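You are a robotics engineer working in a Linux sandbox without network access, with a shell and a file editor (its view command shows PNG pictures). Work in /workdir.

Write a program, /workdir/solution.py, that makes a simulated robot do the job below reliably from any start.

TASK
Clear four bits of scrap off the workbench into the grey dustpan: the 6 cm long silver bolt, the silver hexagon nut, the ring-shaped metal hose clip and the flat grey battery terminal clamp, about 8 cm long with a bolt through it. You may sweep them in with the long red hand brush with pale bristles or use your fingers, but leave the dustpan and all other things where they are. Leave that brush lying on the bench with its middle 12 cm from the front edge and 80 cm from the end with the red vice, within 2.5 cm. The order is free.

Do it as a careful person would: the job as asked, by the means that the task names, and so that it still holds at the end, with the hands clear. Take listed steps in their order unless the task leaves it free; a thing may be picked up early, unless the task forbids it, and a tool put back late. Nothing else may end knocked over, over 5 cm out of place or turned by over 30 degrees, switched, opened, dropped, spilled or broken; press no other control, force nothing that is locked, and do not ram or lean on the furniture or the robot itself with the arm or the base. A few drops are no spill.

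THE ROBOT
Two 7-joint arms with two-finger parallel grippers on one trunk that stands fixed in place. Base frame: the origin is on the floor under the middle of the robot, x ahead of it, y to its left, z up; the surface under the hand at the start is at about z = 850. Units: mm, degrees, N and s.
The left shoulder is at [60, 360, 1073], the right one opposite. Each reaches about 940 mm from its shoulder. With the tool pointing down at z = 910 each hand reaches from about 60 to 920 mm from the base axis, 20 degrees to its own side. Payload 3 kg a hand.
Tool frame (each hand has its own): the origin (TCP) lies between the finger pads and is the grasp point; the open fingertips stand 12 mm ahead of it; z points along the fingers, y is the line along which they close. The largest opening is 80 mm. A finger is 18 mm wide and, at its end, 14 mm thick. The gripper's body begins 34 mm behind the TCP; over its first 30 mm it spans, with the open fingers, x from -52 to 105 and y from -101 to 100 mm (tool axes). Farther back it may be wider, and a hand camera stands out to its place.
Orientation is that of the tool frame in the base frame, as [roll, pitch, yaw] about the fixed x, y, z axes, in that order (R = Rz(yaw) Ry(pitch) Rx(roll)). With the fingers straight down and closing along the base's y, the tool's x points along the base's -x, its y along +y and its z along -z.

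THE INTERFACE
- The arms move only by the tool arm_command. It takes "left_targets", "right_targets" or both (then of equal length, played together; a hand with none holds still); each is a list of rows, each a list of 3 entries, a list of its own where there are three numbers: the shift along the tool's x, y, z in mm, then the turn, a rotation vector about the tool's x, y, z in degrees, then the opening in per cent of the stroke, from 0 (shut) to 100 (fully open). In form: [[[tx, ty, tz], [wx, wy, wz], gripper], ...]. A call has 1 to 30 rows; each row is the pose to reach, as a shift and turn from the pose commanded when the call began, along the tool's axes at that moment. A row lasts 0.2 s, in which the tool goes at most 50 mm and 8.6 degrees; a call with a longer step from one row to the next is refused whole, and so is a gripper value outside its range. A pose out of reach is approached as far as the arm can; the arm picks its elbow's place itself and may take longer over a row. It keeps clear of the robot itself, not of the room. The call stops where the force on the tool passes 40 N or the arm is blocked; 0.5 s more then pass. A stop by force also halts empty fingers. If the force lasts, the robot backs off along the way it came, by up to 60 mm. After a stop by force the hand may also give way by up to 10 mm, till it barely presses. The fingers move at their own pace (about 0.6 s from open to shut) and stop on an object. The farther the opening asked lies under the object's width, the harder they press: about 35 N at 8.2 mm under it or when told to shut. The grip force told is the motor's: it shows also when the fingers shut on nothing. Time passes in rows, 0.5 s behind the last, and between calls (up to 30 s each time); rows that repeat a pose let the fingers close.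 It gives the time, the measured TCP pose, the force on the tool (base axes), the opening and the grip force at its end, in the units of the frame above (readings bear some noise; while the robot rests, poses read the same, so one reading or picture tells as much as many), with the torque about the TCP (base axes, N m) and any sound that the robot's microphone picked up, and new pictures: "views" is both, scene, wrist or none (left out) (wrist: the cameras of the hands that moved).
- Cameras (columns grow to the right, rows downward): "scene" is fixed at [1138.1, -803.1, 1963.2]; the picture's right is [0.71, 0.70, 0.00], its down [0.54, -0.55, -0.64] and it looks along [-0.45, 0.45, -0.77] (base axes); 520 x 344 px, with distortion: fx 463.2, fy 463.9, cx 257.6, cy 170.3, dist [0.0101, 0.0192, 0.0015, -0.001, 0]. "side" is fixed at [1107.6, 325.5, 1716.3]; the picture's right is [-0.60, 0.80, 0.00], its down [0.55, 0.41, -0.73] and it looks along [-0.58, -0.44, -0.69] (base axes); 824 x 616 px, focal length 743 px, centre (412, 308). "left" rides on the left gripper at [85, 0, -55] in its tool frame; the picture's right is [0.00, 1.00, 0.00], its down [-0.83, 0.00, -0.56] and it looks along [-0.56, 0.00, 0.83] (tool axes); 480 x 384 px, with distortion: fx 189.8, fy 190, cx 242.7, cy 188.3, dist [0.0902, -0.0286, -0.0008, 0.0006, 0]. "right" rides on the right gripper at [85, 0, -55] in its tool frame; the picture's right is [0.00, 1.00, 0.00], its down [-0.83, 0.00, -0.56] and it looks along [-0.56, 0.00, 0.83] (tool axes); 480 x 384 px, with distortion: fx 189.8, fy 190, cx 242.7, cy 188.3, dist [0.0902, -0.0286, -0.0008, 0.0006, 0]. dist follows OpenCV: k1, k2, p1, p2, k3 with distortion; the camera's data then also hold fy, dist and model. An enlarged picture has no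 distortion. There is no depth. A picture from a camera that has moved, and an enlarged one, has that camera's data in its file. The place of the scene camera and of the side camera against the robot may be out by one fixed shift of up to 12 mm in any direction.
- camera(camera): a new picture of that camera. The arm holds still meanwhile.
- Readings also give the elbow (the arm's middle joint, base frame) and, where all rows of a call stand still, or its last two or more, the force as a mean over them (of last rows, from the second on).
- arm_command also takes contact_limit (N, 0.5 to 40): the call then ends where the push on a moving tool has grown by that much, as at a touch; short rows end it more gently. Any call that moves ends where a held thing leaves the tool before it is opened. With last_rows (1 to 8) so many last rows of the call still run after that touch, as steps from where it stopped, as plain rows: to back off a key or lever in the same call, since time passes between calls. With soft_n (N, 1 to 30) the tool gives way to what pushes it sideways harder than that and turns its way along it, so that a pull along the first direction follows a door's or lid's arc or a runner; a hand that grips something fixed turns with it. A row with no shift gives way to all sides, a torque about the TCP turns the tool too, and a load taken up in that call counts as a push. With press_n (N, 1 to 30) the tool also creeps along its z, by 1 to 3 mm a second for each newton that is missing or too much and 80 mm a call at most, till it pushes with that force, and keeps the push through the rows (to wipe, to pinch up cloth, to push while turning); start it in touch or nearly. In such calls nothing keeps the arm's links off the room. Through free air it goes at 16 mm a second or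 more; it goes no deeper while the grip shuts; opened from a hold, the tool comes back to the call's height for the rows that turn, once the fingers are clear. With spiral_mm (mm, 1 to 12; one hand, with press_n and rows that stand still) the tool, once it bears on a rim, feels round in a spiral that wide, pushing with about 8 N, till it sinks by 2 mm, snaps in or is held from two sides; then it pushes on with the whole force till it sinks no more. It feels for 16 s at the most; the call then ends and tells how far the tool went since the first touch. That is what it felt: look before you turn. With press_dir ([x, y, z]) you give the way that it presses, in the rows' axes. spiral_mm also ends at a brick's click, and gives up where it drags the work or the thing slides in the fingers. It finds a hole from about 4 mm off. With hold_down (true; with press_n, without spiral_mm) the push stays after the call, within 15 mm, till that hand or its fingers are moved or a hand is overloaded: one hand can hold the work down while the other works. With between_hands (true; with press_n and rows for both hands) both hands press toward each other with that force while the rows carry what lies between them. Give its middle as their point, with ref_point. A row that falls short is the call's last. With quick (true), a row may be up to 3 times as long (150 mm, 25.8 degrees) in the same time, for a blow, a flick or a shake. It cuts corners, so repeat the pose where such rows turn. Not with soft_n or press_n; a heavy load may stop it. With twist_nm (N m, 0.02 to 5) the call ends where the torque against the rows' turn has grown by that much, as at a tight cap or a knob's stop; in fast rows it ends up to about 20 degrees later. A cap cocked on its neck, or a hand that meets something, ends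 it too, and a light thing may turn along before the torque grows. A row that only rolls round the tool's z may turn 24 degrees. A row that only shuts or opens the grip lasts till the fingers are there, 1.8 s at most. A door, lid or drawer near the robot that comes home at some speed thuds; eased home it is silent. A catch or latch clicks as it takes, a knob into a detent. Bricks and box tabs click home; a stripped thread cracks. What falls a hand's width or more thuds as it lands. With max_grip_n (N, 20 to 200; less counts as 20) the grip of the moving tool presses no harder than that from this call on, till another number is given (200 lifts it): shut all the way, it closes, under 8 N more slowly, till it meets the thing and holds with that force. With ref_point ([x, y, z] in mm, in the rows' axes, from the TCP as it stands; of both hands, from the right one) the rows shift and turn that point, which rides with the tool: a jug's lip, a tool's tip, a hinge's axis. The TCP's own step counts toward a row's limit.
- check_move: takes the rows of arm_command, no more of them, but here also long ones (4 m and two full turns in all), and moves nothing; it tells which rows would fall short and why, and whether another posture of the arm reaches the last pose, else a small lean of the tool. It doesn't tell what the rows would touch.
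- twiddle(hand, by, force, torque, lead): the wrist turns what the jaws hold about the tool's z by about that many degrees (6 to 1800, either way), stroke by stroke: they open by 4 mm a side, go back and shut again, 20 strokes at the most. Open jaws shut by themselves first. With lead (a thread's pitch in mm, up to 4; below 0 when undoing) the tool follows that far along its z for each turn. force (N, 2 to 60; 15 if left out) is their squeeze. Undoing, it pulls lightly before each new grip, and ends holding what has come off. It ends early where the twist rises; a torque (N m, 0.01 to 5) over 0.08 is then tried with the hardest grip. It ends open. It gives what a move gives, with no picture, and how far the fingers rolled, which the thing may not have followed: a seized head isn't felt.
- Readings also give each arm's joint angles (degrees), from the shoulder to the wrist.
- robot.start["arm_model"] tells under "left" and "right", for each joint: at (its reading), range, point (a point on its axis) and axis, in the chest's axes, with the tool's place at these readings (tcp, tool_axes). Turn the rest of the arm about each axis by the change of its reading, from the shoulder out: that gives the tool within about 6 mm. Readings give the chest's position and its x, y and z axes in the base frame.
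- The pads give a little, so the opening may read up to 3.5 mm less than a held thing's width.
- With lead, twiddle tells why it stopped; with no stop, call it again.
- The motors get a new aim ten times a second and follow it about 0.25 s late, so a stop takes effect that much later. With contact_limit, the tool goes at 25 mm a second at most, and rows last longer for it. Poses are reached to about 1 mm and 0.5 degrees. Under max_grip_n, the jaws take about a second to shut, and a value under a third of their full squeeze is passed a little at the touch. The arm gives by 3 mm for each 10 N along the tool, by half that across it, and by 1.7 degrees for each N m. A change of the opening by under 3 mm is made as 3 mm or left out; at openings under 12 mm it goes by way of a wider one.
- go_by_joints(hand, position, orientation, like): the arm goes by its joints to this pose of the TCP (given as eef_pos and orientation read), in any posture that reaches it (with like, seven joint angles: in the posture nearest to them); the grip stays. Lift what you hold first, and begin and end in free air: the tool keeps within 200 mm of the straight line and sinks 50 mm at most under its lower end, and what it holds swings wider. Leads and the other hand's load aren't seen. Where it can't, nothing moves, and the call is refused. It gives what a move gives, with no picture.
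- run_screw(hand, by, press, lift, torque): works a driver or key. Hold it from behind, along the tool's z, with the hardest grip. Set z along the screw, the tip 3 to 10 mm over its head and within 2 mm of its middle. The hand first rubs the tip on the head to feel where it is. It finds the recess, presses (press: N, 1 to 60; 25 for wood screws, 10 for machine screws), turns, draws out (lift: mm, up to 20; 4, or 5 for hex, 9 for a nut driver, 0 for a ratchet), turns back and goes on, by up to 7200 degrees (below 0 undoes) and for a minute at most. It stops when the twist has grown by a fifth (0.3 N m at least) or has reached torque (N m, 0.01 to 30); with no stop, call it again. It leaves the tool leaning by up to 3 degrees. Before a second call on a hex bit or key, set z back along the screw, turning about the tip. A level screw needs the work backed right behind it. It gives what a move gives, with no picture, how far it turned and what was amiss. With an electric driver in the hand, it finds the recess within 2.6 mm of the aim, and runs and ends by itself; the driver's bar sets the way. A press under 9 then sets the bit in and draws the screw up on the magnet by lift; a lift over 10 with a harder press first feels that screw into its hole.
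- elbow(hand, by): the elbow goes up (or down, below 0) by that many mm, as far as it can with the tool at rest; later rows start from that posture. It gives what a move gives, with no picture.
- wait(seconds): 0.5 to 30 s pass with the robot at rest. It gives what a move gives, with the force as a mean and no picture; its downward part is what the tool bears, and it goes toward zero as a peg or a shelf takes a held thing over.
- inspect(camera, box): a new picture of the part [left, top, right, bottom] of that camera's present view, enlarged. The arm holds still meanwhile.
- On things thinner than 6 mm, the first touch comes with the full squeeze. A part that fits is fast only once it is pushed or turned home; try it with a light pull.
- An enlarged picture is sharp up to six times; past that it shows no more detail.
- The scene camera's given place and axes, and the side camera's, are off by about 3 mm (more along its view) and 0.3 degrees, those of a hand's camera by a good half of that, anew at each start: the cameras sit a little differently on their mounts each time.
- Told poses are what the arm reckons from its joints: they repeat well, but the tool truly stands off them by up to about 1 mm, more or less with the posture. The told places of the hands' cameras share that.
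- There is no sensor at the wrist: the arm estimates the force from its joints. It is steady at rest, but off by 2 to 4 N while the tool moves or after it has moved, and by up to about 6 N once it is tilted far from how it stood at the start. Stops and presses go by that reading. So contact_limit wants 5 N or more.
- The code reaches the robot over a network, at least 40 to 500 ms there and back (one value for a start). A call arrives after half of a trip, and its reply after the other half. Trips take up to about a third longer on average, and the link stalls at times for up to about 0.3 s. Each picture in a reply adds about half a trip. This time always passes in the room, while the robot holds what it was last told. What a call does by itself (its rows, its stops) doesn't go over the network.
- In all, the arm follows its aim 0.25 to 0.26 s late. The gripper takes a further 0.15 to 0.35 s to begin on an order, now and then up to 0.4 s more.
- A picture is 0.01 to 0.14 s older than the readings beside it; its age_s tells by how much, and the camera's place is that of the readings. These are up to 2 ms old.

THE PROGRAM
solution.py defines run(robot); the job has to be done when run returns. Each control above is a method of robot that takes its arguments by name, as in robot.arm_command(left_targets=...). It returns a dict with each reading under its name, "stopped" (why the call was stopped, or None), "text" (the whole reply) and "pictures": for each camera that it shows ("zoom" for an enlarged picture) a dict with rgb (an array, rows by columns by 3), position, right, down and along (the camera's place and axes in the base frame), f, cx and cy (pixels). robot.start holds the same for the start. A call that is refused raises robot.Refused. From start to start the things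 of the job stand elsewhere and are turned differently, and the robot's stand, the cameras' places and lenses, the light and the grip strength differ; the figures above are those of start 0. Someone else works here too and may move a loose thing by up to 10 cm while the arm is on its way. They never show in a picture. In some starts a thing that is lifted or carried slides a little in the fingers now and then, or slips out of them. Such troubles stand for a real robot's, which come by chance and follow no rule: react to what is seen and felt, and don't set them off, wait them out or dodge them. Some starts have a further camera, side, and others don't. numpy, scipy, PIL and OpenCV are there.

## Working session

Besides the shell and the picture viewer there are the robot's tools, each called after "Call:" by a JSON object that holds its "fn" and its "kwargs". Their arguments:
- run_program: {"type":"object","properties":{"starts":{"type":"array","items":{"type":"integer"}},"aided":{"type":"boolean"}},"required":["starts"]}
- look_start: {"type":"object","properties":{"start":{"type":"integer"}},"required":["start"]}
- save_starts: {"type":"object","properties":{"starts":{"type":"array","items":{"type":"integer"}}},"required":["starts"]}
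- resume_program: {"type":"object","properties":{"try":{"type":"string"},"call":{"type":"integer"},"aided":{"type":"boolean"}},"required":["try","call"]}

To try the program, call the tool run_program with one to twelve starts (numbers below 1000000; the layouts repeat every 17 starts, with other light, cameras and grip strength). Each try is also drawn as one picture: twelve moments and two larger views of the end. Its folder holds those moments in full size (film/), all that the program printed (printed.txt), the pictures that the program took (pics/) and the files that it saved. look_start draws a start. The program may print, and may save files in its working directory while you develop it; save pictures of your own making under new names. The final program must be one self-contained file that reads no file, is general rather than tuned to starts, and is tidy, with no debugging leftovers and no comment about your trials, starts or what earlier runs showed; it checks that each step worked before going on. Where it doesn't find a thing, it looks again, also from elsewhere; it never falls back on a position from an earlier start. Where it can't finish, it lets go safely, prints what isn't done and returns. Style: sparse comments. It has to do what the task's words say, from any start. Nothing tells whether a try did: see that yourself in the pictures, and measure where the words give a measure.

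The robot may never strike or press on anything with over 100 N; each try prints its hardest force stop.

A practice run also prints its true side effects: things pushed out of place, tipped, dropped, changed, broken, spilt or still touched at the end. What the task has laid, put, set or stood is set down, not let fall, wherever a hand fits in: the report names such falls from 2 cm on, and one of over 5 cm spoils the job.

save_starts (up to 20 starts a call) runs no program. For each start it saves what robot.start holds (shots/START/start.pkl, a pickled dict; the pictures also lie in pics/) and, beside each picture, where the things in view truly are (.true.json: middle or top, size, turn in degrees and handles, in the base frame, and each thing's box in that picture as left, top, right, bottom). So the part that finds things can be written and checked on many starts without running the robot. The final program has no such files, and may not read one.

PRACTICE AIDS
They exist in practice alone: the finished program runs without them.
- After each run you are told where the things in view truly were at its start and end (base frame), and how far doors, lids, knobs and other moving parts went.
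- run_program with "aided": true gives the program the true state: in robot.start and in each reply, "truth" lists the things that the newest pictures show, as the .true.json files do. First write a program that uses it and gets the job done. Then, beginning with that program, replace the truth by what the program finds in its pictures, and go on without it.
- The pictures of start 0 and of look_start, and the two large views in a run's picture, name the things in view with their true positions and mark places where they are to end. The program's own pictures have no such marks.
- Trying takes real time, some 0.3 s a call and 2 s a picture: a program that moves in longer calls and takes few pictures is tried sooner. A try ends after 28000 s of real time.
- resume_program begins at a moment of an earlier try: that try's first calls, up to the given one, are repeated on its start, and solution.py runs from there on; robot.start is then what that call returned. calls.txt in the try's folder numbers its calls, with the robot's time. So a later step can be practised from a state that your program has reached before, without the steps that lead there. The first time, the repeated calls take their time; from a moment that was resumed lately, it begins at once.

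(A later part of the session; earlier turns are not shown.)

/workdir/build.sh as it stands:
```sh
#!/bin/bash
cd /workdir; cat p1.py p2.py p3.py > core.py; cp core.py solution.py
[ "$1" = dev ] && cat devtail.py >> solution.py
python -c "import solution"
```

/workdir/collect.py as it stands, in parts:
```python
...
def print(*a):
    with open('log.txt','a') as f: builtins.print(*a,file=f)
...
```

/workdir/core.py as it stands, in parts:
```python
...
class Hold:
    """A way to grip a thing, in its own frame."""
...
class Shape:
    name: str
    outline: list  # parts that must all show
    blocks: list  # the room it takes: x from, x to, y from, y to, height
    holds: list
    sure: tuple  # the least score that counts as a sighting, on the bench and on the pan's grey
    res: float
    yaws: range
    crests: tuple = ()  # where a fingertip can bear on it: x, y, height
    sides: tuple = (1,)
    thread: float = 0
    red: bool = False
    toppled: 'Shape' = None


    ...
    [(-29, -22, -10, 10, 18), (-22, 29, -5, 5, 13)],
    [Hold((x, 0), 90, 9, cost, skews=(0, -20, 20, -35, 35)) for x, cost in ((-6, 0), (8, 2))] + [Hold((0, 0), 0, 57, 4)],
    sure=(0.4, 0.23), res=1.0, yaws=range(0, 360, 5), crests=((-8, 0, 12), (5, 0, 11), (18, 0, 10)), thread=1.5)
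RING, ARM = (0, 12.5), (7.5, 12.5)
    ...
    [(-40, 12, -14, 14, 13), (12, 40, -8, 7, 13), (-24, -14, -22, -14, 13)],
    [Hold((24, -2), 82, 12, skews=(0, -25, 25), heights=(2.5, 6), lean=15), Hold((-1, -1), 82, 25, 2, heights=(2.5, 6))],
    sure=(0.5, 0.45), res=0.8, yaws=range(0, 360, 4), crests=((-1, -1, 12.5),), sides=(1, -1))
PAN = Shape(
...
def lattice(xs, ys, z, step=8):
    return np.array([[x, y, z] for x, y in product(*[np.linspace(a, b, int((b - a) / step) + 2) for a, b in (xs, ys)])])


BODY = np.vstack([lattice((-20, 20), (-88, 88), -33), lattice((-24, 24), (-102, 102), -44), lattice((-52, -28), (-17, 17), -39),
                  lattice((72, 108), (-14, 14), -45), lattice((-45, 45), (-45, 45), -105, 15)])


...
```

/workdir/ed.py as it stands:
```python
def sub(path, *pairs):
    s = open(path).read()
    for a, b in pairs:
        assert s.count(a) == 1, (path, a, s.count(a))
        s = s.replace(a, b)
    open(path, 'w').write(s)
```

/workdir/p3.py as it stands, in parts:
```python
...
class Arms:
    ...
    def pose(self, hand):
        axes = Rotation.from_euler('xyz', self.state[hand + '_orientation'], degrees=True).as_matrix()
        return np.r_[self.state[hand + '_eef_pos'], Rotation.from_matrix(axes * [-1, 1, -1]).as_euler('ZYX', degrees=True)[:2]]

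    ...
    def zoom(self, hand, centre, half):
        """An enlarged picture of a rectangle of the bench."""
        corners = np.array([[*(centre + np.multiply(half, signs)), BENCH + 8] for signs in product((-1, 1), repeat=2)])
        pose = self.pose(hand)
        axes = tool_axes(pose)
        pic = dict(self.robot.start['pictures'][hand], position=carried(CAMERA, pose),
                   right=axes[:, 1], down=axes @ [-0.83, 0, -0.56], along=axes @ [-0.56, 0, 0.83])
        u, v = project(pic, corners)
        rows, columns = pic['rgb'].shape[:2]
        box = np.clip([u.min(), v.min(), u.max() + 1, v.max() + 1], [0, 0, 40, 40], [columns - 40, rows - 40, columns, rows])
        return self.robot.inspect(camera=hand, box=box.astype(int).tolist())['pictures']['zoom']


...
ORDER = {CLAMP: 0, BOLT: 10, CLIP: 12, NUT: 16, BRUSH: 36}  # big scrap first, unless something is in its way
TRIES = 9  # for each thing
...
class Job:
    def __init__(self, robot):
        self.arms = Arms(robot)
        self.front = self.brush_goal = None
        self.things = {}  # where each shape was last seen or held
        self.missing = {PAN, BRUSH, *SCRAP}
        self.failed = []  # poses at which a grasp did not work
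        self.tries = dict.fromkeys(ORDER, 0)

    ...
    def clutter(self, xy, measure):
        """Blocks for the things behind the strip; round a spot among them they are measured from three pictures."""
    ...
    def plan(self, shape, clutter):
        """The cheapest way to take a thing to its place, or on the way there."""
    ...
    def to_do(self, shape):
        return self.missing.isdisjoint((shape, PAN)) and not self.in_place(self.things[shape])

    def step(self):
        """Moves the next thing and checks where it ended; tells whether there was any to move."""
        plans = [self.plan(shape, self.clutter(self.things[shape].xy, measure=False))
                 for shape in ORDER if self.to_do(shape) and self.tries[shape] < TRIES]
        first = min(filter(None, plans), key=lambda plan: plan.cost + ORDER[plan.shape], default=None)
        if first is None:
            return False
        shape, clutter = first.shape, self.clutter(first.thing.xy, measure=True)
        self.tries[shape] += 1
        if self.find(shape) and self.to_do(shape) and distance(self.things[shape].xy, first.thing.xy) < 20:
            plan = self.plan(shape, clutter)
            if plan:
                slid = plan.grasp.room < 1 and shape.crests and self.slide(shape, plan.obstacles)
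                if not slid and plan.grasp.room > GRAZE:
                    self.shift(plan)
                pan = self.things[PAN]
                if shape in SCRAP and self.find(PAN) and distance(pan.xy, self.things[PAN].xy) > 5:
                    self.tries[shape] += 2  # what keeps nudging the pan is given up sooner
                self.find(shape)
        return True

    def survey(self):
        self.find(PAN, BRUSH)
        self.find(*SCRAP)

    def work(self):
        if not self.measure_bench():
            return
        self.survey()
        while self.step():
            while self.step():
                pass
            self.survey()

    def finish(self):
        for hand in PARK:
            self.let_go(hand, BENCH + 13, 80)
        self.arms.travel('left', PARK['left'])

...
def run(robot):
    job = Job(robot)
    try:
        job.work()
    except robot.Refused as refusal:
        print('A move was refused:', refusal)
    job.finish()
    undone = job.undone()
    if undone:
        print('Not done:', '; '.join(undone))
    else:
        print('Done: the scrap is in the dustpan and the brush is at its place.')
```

Call:
{"fn": "run_program", "kwargs": {"starts": [9,0,1,3,15], "aided": true}}

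```text
start 9: the program ran to its end; ended at 444 s after 179 calls; force stops 0; side effects: none; picture: runs/018_start9/film.png
truly, at the start (base frame, mm): bolt middle [615.0, 187.0, 859.0], turned -170.0 degrees; dustpan top [588.0, -336.0, 855.0], turned -79.0 degrees; nut middle [705.0, 200.0, 854.0], turned -120.0 degrees; hose clip middle [482.0, 92.0, 856.0], turned 149.0 degrees; battery terminal clamp middle [832.0, -258.0, 859.0], turned -98.0 degrees; hand brush middle [641.0, 383.0, 889.0], turned -90.0 degrees; workbench top top [980.0, -20.0, 850.0], turned -90.0 degrees; dustpan middle [581.0, -298.0, 882.0], turned -79.0 degrees; cover bolt middle [770.0, 186.0, 884.0], turned -90.0 degrees; small washer middle [774.0, 310.0, 853.0], turned -90.0 degrees; round cream release button middle [874.0, -236.0, 900.0], slid to -0.0 (shut 0.0, open 4.0); plastic tag middle [781.0, -119.0, 851.0], turned -90.0 degrees; terminal clamp bolt middle [831.0, -238.0, 861.0], turned to -0.0 degrees (shut 0.0, open 720.0)
truly, at the end (base frame, mm): bolt middle [604.0, -325.0, 862.0], turned -110.0 degrees; dustpan top [588.0, -336.0, 855.0], turned -79.0 degrees; nut middle [627.0, -373.0, 858.0], turned -124.0 degrees; hose clip middle [537.0, -379.0, 860.0], turned 57.0 degrees; battery terminal clamp middle [657.0, -332.0, 860.0], turned -97.0 degrees; hand brush middle [579.0, 167.0, 889.0], turned -89.0 degrees; workbench top top [980.0, -20.0, 850.0], turned -90.0 degrees; dustpan middle [581.0, -298.0, 882.0], turned -79.0 degrees
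truly, parts that move: round cream release button slides from 0 (shut) to 4 (open) mm: -0 at the start, -0 to -0 on the way, -0 at the end; terminal clamp bolt turns from 0 (shut) to 720 (open) degrees: -0 at the start, -0 to -0 on the way, 0 at the end; vice jaw slides from 0 (shut) to 80 (open) mm: 0 at the start, 0 to 0 on the way, 0 at the end; parts scale tare button slides from 0 (shut) to 2 (open) mm: -0 at the start, -0 to -0 on the way, -0 at the end; vice screw bar turns from 0 (shut) to 200 (open) degrees: 0 at the start, 0 to 0 on the way, 0 at the end; spare purple pack release button slides from 0 (shut) to 3 (open) mm: -0 at the start, -0 to -0 on the way, -0 at the end; black card end turns from 0 (shut) to 150 (open) degrees: 0 at the start, 0 to 0 on the way, 0 at the end; purple battery pack release button slides from 0 (shut) to 3 (open) mm: -0 at the start, -0 to -0 on the way, -0 at the end
Done: the scrap is in the dustpan and the brush is at its place.

start 0: the program ran to its end; ended at 397 s after 163 calls; force stops 0; side effects: none; picture: runs/018_start0/film.png
truly, at the start (base frame, mm): bolt middle [562.0, -74.0, 859.0], turned 37.0 degrees; dustpan top [628.0, -447.0, 855.0], turned 89.0 degrees; nut middle [625.0, -57.0, 854.0], turned 137.0 degrees; hose clip middle [681.0, -177.0, 856.0], turned -139.0 degrees; battery terminal clamp middle [832.0, -358.0, 859.0], turned -98.0 degrees; hand brush middle [514.0, 218.0, 889.0], turned -90.0 degrees; cover bolt middle [770.0, 86.0, 884.0], turned -90.0 degrees; dustpan middle [627.0, -485.0, 882.0], turned 89.0 degrees; cover bolt middle [803.0, -34.0, 884.0], turned -90.0 degrees; plastic tag middle [780.0, 15.0, 851.0], turned -90.0 degrees; small washer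 middle [774.0, 210.0, 853.0], turned -90.0 degrees; cover bolt middle [859.0, 175.0, 884.0], turned -90.0 degrees; black card end middle [815.0, 218.0, 853.0], turned to 0.0 degrees (shut 0.0, open 150.0); flywheel middle [891.0, 54.0, 875.0], turned -90.0 degrees; purple battery pack release button middle [873.0, 266.0, 895.0], slid to -0.0 (shut 0.0, open 3.0)
truly, at the end (base frame, mm): bolt middle [709.0, -423.0, 863.0], turned -93.0 degrees; dustpan top [628.0, -447.0, 855.0], turned 89.0 degrees; nut middle [598.0, -424.0, 858.0], turned 44.0 degrees; hose clip middle [645.0, -418.0, 860.0], turned 178.0 degrees; battery terminal clamp middle [564.0, -436.0, 860.0], turned 72.0 degrees; hand brush middle [580.0, 67.0, 889.0], turned -90.0 degrees; terminal clamp bolt middle [562.0, -456.0, 862.0], turned to -0.0 degrees (shut 0.0, open 720.0); vice jaw middle [470.0, 760.0, 920.0], slid to 0.0 (shut 0.0, open 80.0); dustpan middle [627.0, -485.0, 882.0], turned 89.0 degrees; vice screw bar middle [395.0, 760.0, 896.0], turned to 0.0 degrees (shut 0.0, open 200.0)
truly, parts that move: black card end turns from 0 (shut) to 150 (open) degrees: 0 at the start, 0 to 0 on the way, 0 at the end; purple battery pack release button slides from 0 (shut) to 3 (open) mm: -0 at the start, -0 to -0 on the way, -0 at the end; vice jaw slides from 0 (shut) to 80 (open) mm: 0 at the start, 0 to 0 on the way, 0 at the end; vice screw bar turns from 0 (shut) to 200 (open) degrees: 0 at the start, 0 to 0 on the way, 0 at the end; parts scale tare button slides from 0 (shut) to 2 (open) mm: -0 at the start, -0 to -0 on the way, -0 at the end; round cream release button slides from 0 (shut) to 4 (open) mm: -0 at the start, -0 to -0 on the way, -0 at the end; terminal clamp bolt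 turns from 0 (shut) to 720 (open) degrees: -0 at the start, -0 to -0 on the way, -0 at the end; spare purple pack release button slides from 0 (shut) to 3 (open) mm: -0 at the start, -0 to -0 on the way, -0 at the end
Done: the scrap is in the dustpan and the brush is at its place.

start 1: the program ran to its end; ended at 396 s after 169 calls; force stops 0; side effects: none; picture: runs/018_start1/film.png
truly, at the start (base frame, mm): bolt middle [457.0, 79.0, 859.0], turned -8.0 degrees; dustpan top [541.0, -421.0, 855.0], turned 98.0 degrees; nut middle [477.0, -68.0, 854.0], turned -171.0 degrees; hose clip middle [656.0, 135.0, 856.0], turned -149.0 degrees; battery terminal clamp middle [782.0, -358.0, 859.0], turned -98.0 degrees; hand brush middle [527.0, 242.0, 889.0], turned -90.0 degrees; workbench top top [930.0, -120.0, 850.0], turned -90.0 degrees; dustpan middle [546.0, -458.0, 882.0], turned 98.0 degrees; cover bolt middle [720.0, 86.0, 884.0], turned -90.0 degrees; small washer middle [724.0, 210.0, 853.0], turned -90.0 degrees; cover bolt middle [809.0, 175.0, 884.0], turned -90.0 degrees; plastic tag middle [731.0, -219.0, 851.0], turned -90.0 degrees; purple battery pack release button middle [823.0, 266.0, 895.0], slid to -0.0 (shut 0.0, open 3.0); black card end middle [765.0, 218.0, 853.0], turned to 0.0 degrees (shut 0.0, open 150.0); terminal clamp bolt middle [781.0, -338.0, 861.0], turned to -0.0 degrees (shut 0.0, open 720.0); round cream release button middle [824.0, -336.0, 900.0], slid to -0.0 (shut 0.0, open 4.0)
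truly, at the end (base frame, mm): bolt middle [612.0, -381.0, 863.0], turned -83.0 degrees; dustpan top [541.0, -421.0, 855.0], turned 98.0 degrees; nut middle [583.0, -388.0, 858.0], turned -172.0 degrees; hose clip middle [531.0, -391.0, 860.0], turned -152.0 degrees; battery terminal clamp middle [477.0, -435.0, 860.0], turned 81.0 degrees; hand brush middle [531.0, 68.0, 889.0], turned -91.0 degrees; terminal clamp bolt middle [478.0, -456.0, 861.0], turned to -0.0 degrees (shut 0.0, open 720.0); dustpan middle [546.0, -458.0, 882.0], turned 98.0 degrees; vice screw bar middle [345.0, 760.0, 896.0], turned to 0.0 degrees (shut 0.0, open 200.0); spare purple pack release button middle [753.0, -602.0, 892.0], slid to -0.0 (shut 0.0, open 3.0); parts scale tare button middle [739.0, 470.0, 869.0], slid to -0.0 (shut 0.0, open 2.0)
truly, parts that move: purple battery pack release button slides from 0 (shut) to 3 (open) mm: -0 at the start, -0 to -0 on the way, -0 at the end; black card end turns from 0 (shut) to 150 (open) degrees: 0 at the start, 0 to 0 on the way, 0 at the end; terminal clamp bolt turns from 0 (shut) to 720 (open) degrees: -0 at the start, -0 to -0 on the way, -0 at the end; round cream release button slides from 0 (shut) to 4 (open) mm: -0 at the start, -0 to -0 on the way, -0 at the end; vice screw bar turns from 0 (shut) to 200 (open) degrees: 0 at the start, 0 to 0 on the way, 0 at the end; parts scale tare button slides from 0 (shut) to 2 (open) mm: -0 at the start, -0 to -0 on the way, -0 at the end; spare purple pack release button slides from 0 (shut) to 3 (open) mm: -0 at the start, -0 to -0 on the way, -0 at the end; vice jaw slides from 0 (shut) to 80 (open) mm: 0 at the start, 0 to 0 on the way, 0 at the end
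Done: the scrap is in the dustpan and the brush is at its place.

start 3: the program ran to its end; ended at 421 s after 155 calls; force stops 0; side effects: none; picture: runs/018_start3/film.png
truly, at the start (base frame, mm): bolt middle [621.0, -10.0, 859.0], turned -81.0 degrees; dustpan top [510.0, -300.0, 855.0], turned -90.0 degrees; nut middle [372.0, -27.0, 854.0], turned 64.0 degrees; hose clip middle [423.0, 148.0, 856.0], turned 33.0 degrees; battery terminal clamp middle [732.0, -308.0, 859.0], turned -98.0 degrees; hand brush middle [505.0, 312.0, 889.0], turned -90.0 degrees; workbench top top [880.0, -70.0, 850.0], turned -90.0 degrees; dustpan middle [510.0, -262.0, 882.0], turned -90.0 degrees; purple battery pack release button middle [773.0, 316.0, 895.0], slid to -0.0 (shut 0.0, open 3.0); small washer middle [674.0, 260.0, 853.0], turned -90.0 degrees; cover bolt middle [759.0, 225.0, 884.0], turned -90.0 degrees; black card end middle [715.0, 268.0, 853.0], turned to 0.0 degrees (shut 0.0, open 150.0); cover bolt middle [670.0, 136.0, 884.0], turned -90.0 degrees; round cream release button middle [774.0, -286.0, 900.0], slid to -0.0 (shut 0.0, open 4.0); terminal clamp bolt middle [731.0, -288.0, 861.0], turned to -0.0 degrees (shut 0.0, open 720.0); plastic tag middle [681.0, -169.0, 851.0], turned -90.0 degrees
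truly, at the end (base frame, mm): bolt middle [590.0, -327.0, 863.0], turned -91.0 degrees; dustpan top [510.0, -300.0, 855.0], turned -90.0 degrees; nut middle [557.0, -342.0, 858.0], turned 60.0 degrees; hose clip middle [510.0, -316.0, 860.0], turned 18.0 degrees; battery terminal clamp middle [447.0, -310.0, 860.0], turned -78.0 degrees; hand brush middle [482.0, 121.0, 889.0], turned -90.0 degrees; workbench top top [880.0, -70.0, 850.0], turned -90.0 degrees; spare purple pack release button middle [703.0, -552.0, 892.0], slid to -0.0 (shut 0.0, open 3.0); parts scale tare button middle [689.0, 520.0, 869.0], slid to -0.0 (shut 0.0, open 2.0); terminal clamp bolt middle [439.0, -292.0, 862.0], turned to -0.0 degrees (shut 0.0, open 720.0); dustpan middle [510.0, -262.0, 882.0], turned -90.0 degrees; vice jaw middle [370.0, 810.0, 920.0], slid to 0.0 (shut 0.0, open 80.0); sponge middle [710.0, -660.0, 866.0]; spare purple pack middle [750.0, -545.0, 875.0], turned -82.0 degrees
truly, parts that move: purple battery pack release button slides from 0 (shut) to 3 (open) mm: -0 at the start, -0 to -0 on the way, -0 at the end; black card end turns from 0 (shut) to 150 (open) degrees: 0 at the start, 0 to 0 on the way, 0 at the end; round cream release button slides from 0 (shut) to 4 (open) mm: -0 at the start, -0 to -0 on the way, -0 at the end; terminal clamp bolt turns from 0 (shut) to 720 (open) degrees: -0 at the start, -0 to -0 on the way, -0 at the end; black card end turns from 0 (shut) to 150 (open) degrees: 0 at the start, 0 to 0 on the way, 0 at the end; parts scale tare button slides from 0 (shut) to 2 (open) mm: -0 at the start, -0 to -0 on the way, -0 at the end; black card end turns from 0 (shut) to 150 (open) degrees: 0 at the start, 0 to 0 on the way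, 0 at the end; vice jaw slides from 0 (shut) to 80 (open) mm: 0 at the start, 0 to 0 on the way, 0 at the end
Done: the scrap is in the dustpan and the brush is at its place.

start 15: the program ran to its end; ended at 555 s after 223 calls; force stops 0; side effects: none; picture: runs/018_start15/film.png
truly, at the start (base frame, mm): bolt middle [455.0, -34.0, 859.0], turned 133.0 degrees; dustpan top [522.0, -390.0, 855.0], turned -95.0 degrees; nut middle [621.0, -144.0, 854.0], turned -57.0 degrees; hose clip middle [495.0, 178.0, 856.0], turned -53.0 degrees; battery terminal clamp middle [782.0, -358.0, 859.0], turned -98.0 degrees; hand brush middle [672.0, 288.0, 889.0], turned -90.0 degrees; workbench top top [930.0, -120.0, 850.0], turned -90.0 degrees; cover bolt middle [720.0, 86.0, 884.0], turned -90.0 degrees; cover bolt middle [809.0, 175.0, 884.0], turned -90.0 degrees; small washer middle [724.0, 210.0, 853.0], turned -90.0 degrees; purple battery pack release button middle [823.0, 266.0, 895.0], slid to -0.0 (shut 0.0, open 3.0); black card end middle [765.0, 218.0, 853.0], turned to 0.0 degrees (shut 0.0, open 150.0); flattened wiper sleeve middle [830.0, 216.0, 853.0], turned -90.0 degrees; cover bolt middle [753.0, -34.0, 884.0], turned -90.0 degrees; plastic tag middle [730.0, 15.0, 851.0], turned -90.0 degrees; flywheel middle [841.0, 54.0, 875.0], turned -90.0 degrees
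truly, at the end (base frame, mm): bolt middle [599.0, -424.0, 862.0], turned 88.0 degrees; dustpan top [522.0, -390.0, 855.0], turned -95.0 degrees; nut middle [588.0, -371.0, 857.0], turned 10.0 degrees; hose clip middle [533.0, -424.0, 860.0], turned -34.0 degrees; battery terminal clamp middle [460.0, -394.0, 860.0], turned -82.0 degrees; hand brush middle [529.0, 70.0, 889.0], turned -90.0 degrees; workbench top top [930.0, -120.0, 850.0], turned -90.0 degrees; terminal clamp bolt middle [453.0, -375.0, 862.0], turned to -0.0 degrees (shut 0.0, open 720.0); dustpan middle [525.0, -352.0, 882.0], turned -95.0 degrees; vice jaw middle [420.0, 760.0, 920.0], slid to 0.0 (shut 0.0, open 80.0); vice screw bar middle [345.0, 760.0, 896.0], turned to 0.0 degrees (shut 0.0, open 200.0); spare purple pack release button middle [753.0, -602.0, 892.0], slid to -0.0 (shut 0.0, open 3.0); parts scale tare button middle [739.0, 470.0, 869.0], slid to -0.0 (shut 0.0, open 2.0)
truly, parts that move: purple battery pack release button slides from 0 (shut) to 3 (open) mm: -0 at the start, -0 to -0 on the way, -0 at the end; black card end turns from 0 (shut) to 150 (open) degrees: 0 at the start, 0 to 0 on the way, 0 at the end; vice jaw slides from 0 (shut) to 80 (open) mm: 0 at the start, 0 to 0 on the way, 0 at the end; vice screw bar turns from 0 (shut) to 200 (open) degrees: 0 at the start, 0 to 0 on the way, 0 at the end; parts scale tare button slides from 0 (shut) to 2 (open) mm: -0 at the start, -0 to -0 on the way, -0 at the end; spare purple pack release button slides from 0 (shut) to 3 (open) mm: -0 at the start, -0 to -0 on the way, -0 at the end; round cream release button slides from 0 (shut) to 4 (open) mm: -0 at the start, -0 to -0 on the way, -0 at the end; terminal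 clamp bolt turns from 0 (shut) to 720 (open) degrees: -0 at the start, -0 to -0 on the way, -0 at the end
Done: the scrap is in the dustpan and the brush is at its place.
```

```bash
cd /workdir && python rep.py 018 | sed -E 's/(<[0-9]+ [a-z]+ [0-9.]+ MISS> ?){3,}/<MISS..> /g' | cut -c1-400
```

```text
0 looks 54 clamp/r:9p15 bolt/r:5 clip/r:9 nut/r:15 brush/l:3 cpu 110
1 looks 54 clamp/r:8p15 bolt/r:6 nut/r:5 clip/r:13 brush/l:3 cpu 109
3 looks 47 clamp/r:8p15 bolt/r:10 nut/r:4 clip/r:13 slip clip/r:11p15 brush/l:3 cpu 156
9 looks 55 clamp/r:8p15 clip/r:6 bolt/r:13p-15 nut/l:21 nut/r:8 brush/l:4 cpu 100
15 looks 70 clamp/r:8p15 bolt/r:4 slip bolt/r:4 clip/r:8 slip clip/r:8 nut/r:8p-15 brush/l:4 brush/l:4 cpu 150
```

```bash
cd /workdir && grep -A32 -m1 "SHIFT brush" runs/018_start15/log.txt | grep -E "TRUTH|look|SHIFT|STOP" | sed 's/\.0\b//g; s/stopped in row.*changed by as much.*/touch/' | cut -c1-150 | head -14; awk 'length>120 {print FILENAME": "FNR": "length}' p1.py p2.py p3.py
```

```text
SHIFT brush cost 4 left (40, 0) 90 pitch 0 h 37 skew 0 [672, 249, 899, -90, 0] -> pan [-423, -36] [529, 31, 899, -90, 0]
      TRUTH brush [672, 288, 850, -90, 928] -> [671, 288, 858, -90, 936] tilt 0
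      TRUTH brush [671, 288, 858, -90, 936] -> [530, 80, 849, -90, 930] tilt 5
    476.2 l 2 g [530, 31, 908] [180, 0, 90] w 36.1 35.2 F [-0.3, -2.5, -1.5] STOP touch
      TRUTH brush [531, 80, 849, -90, 929] -> [530, 80, 857, -90, 937] tilt 3
      TRUTH brush [530, 80, 857, -90, 937] -> [530, 80, 849, -90, 929] tilt 3
    479.2 l 4 g [530, 30, 908] [180, 0, 90] w 36.1 34.6 F [2.2, -3.2, -0.2] STOP touch
  look 61 [530, 70] 390 [brush 1.64 [532, 81] -90 e1.4]
  look 62 [532, 81] 390 [brush 1.64 [532, 81] -90 e1.4]
SHIFT brush cost 3.6 left (40, 0) 90 pitch 0 h 37 skew 0 [532, 41, 899, -90, 0] -> pan [-423, -36] [529, 31, 899, -90, 0]
      TRUTH brush [532, 80, 850, -90, 928] -> [532, 80, 857, -90, 935] tilt 0
      TRUTH brush [532, 80, 857, -90, 935] -> [529, 70, 859, -90, 937] tilt 1
      TRUTH brush [529, 70, 859, -90, 937] -> [529, 70, 850, -90, 928] tilt 0
p1.py: 109: 121
p1.py: 120: 121
p2.py: 54: 128
p3.py: 12: 127
p3.py: 86: 125
```

```bash
cd /workdir && python - <<'EOF'
from ed import sub
sub('p1.py',
('''    [Hold((x, 0), 90, 9, cost, skews=(0, -20, 20, -35, 35)) for x, cost in ((-6, 0), (8, 2))] + [Hold((0, 0), 0, 57, 4)],''',
'''    [Hold((x, 0), 90, 9, cost, skews=(0, -20, 20, -35, 35)) for x, cost in ((-6, 0), (8, 2))]
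    + [Hold((0, 0), 0, 57, 4)],'''),
('''heights=(2.5, 6), lean=15), Hold((-1, -1), 82, 25, 2, heights=(2.5, 6))],''','''heights=(2.5, 6), lean=15),
     Hold((-1, -1), 82, 25, 2, heights=(2.5, 6))],'''),
("    toppled: 'Shape' = None\n","    toppled: 'Shape' = None  # its other way of resting\n"))
sub('p2.py',
('''BODY = np.vstack([lattice((-20, 20), (-88, 88), -33), lattice((-24, 24), (-102, 102), -44), lattice((-52, -28), (-17, 17), -39),
                  lattice((72, 108), (-14, 14), -45), lattice((-45, 45), (-45, 45), -105, 15)])''',
'''BODY = np.vstack([lattice((-20, 20), (-88, 88), -33), lattice((-24, 24), (-102, 102), -44),
                  lattice((-52, -28), (-17, 17), -39), lattice((72, 108), (-14, 14), -45),
                  lattice((-45, 45), (-45, 45), -105, 15)])'''))
sub('p3.py',
('''        return np.r_[self.state[hand + '_eef_pos'], Rotation.from_matrix(axes * [-1, 1, -1]).as_euler('ZYX', degrees=True)[:2]]''',
'''        yaw, pitch, _ = Rotation.from_matrix(axes * [-1, 1, -1]).as_euler('ZYX', degrees=True)
        return np.r_[self.state[hand + '_eef_pos'], yaw, pitch]'''),
('''        box = np.clip([u.min(), v.min(), u.max() + 1, v.max() + 1], [0, 0, 40, 40], [columns - 40, rows - 40, columns, rows])''',
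'''        box = np.clip([u.min(), v.min(), u.max() + 1, v.max() + 1],
                      [0, 0, 40, 40], [width - 40, height - 40, width, height])'''),
('        rows, columns = pic[','        height, width = pic['),
('''    try:
        job.work()
    except robot.Refused as refusal:
        print('A move was refused:', refusal)
    job.finish()
''','''    for part in job.work, job.finish:
        try:
            part()
        except robot.Refused as refusal:
            print('A move was refused:', refusal)
'''),
('''        while self.step():
            while self.step():
                pass
            self.survey()
''','''        while self.step():
            if not self.waiting():
                self.survey()
'''),
('''        plans = [self.plan(shape, self.clutter(self.things[shape].xy, measure=False))
                 for shape in ORDER if self.to_do(shape) and self.tries[shape] < TRIES]
''','''        plans = [self.plan(shape, self.clutter(self.things[shape].xy, measure=False)) for shape in self.waiting()]
'''),
('''    def step(self):''','''    def waiting(self):
        return [shape for shape in ORDER if self.to_do(shape) and self.tries[shape] < TRIES]

    def step(self):'''),
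('self.failed = []  # poses at which a grasp did not work','self.failed = []  # poses at which a grasp did not work or a slide was tried'))
EOF
./build.sh; awk 'length>120' core.py; python -m pyflakes core.py 2>&1 | head; wc -l core.py; sed -n '/^class Job/,/def clutter/p' core.py | sed -n '20,200p'
```

```text
python3.13: No module named pyflakes
931 core.py
                return True
        return False

    def over_pan(self, points, xs=(-40, 150), half_width=120):
        if PAN not in self.things:
            return False
        x, y = self.things[PAN].to_own(points).T
        return bool(np.all((xs[0] < x) & (x < xs[1]) & (np.abs(y) < half_width)))

    def behind_strip(self, xy):
        return xy[0] > self.front + STRIP + 10

    def surface(self, shape, xy):
        if shape in (PAN, BRUSH, BRUSH.toppled):
            return BENCH
        return BENCH + (PAN_FLOOR if self.over_pan(xy) else MATS * self.behind_strip(xy))

    def in_place(self, thing, slack=0):
        if thing.shape in (BRUSH, BRUSH.toppled):
            return distance(thing.xy, self.brush_goal) < 10 + slack
        return (self.over_pan(thing.xy, (-32 - slack, 102 + slack), 100 + slack)
                and self.over_pan(footprint(thing)[:, :2], (-60, 118 + slack), 140))

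    def match(self, pic, posture, spot, half):
        """The best fit in the picture, with a score of 1 or more for a sighting."""
        fit = Matcher(pic, posture, spot, half, self.surface(posture, spot)).best()
        fit.base = self.surface(posture, fit.xy)
        fit.score /= posture.sure[self.over_pan(fit.xy, (-40, 112))]
        return fit

    def look(self, spot, half, shapes, height, toppled, enough):
        """Looks down on a rectangle of the bench, notes the shapes seen there and gives their best fits."""
        hand = hand_for(spot)
        pose = station(hand, spot, height)
        if pose is None:
            return []
        self.arms.travel(hand, pose)
        pic = self.arms.zoom(hand, spot, np.add(half, 35)) if shapes[0] in SCRAP else self.arms.picture(hand)
        fits = []
        for shape in shapes:
            postures = [shape, shape.toppled] if toppled and shape.toppled else [shape]
            fit = max((self.match(pic, posture, spot, half) for posture in postures), key=lambda fit: fit.score)
            if fit.score >= enough:
                self.things[shape] = fit
                self.missing.discard(shape)
            fits.append(fit)
        return fits

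    def spots(self, near, half, shifted):
        """The middles of rectangles that cover the bench within reach, the nearest first."""
        xs = np.arange(self.front + half[0] * (not shifted), self.front + 440, 2 * half[0])
        ys = [y for y in half[1] * np.arange(shifted - 11, 11, 2) if abs(y) < 760]
        return sorted(map(np.array, product(xs, ys)),
                      key=lambda xy: (distance(xy, near) // 220, hand_for(xy) != hand_for(near), distance(xy, near)))

    def find(self, *wanted):
        """Looks where the things were last, then ever farther off, and all over again from other places."""
        self.missing.update(wanted)
        last = {shape: self.things[shape].xy for shape in wanted if shape in self.things}
        near = next(iter(last.values()), (self.front + STRIP / 2, 0))
        small = wanted[0] in SCRAP
        half, height = ((60, 80), 340) if small else ((150, 250), 390)
        views = [([shape], xy, height, self.things[shape].shape is shape.toppled) for shape, xy in last.items()]
        views += [(wanted, xy, height - 50 * again, again) for again in (0, 1) for xy in self.spots(near, half, again)]
        for expected, spot, height, toppled in views:
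            shapes = [shape for shape in expected if shape in self.missing]
            if shapes and not small:
                self.look(spot, half, shapes, height, toppled=True, enough=1)
            elif shapes:
                shapes += [shape for shape in SCRAP if shape not in self.missing
                           and (np.abs(self.things[shape].xy - spot) < half).all()]
                for shape, fit in zip(shapes, self.look(spot, half, shapes, height, toppled, enough=1.25)):
                    # A doubtful sighting is settled from closer by.
                    if shape in self.missing and fit.score > 0.82:
                        self.look(fit.xy, (25, 25), [shape], 250, toppled, enough=min(1, 2.1 - fit.score))
        return self.missing.isdisjoint(wanted)

    def clutter(self, xy, measure):
```

```bash
cd /workdir && ./build.sh && cmp core.py solution.py && grep -cE "truth|open\(|pickle" solution.py; cp solution.py old/final_v1.py
```

```text
0
```

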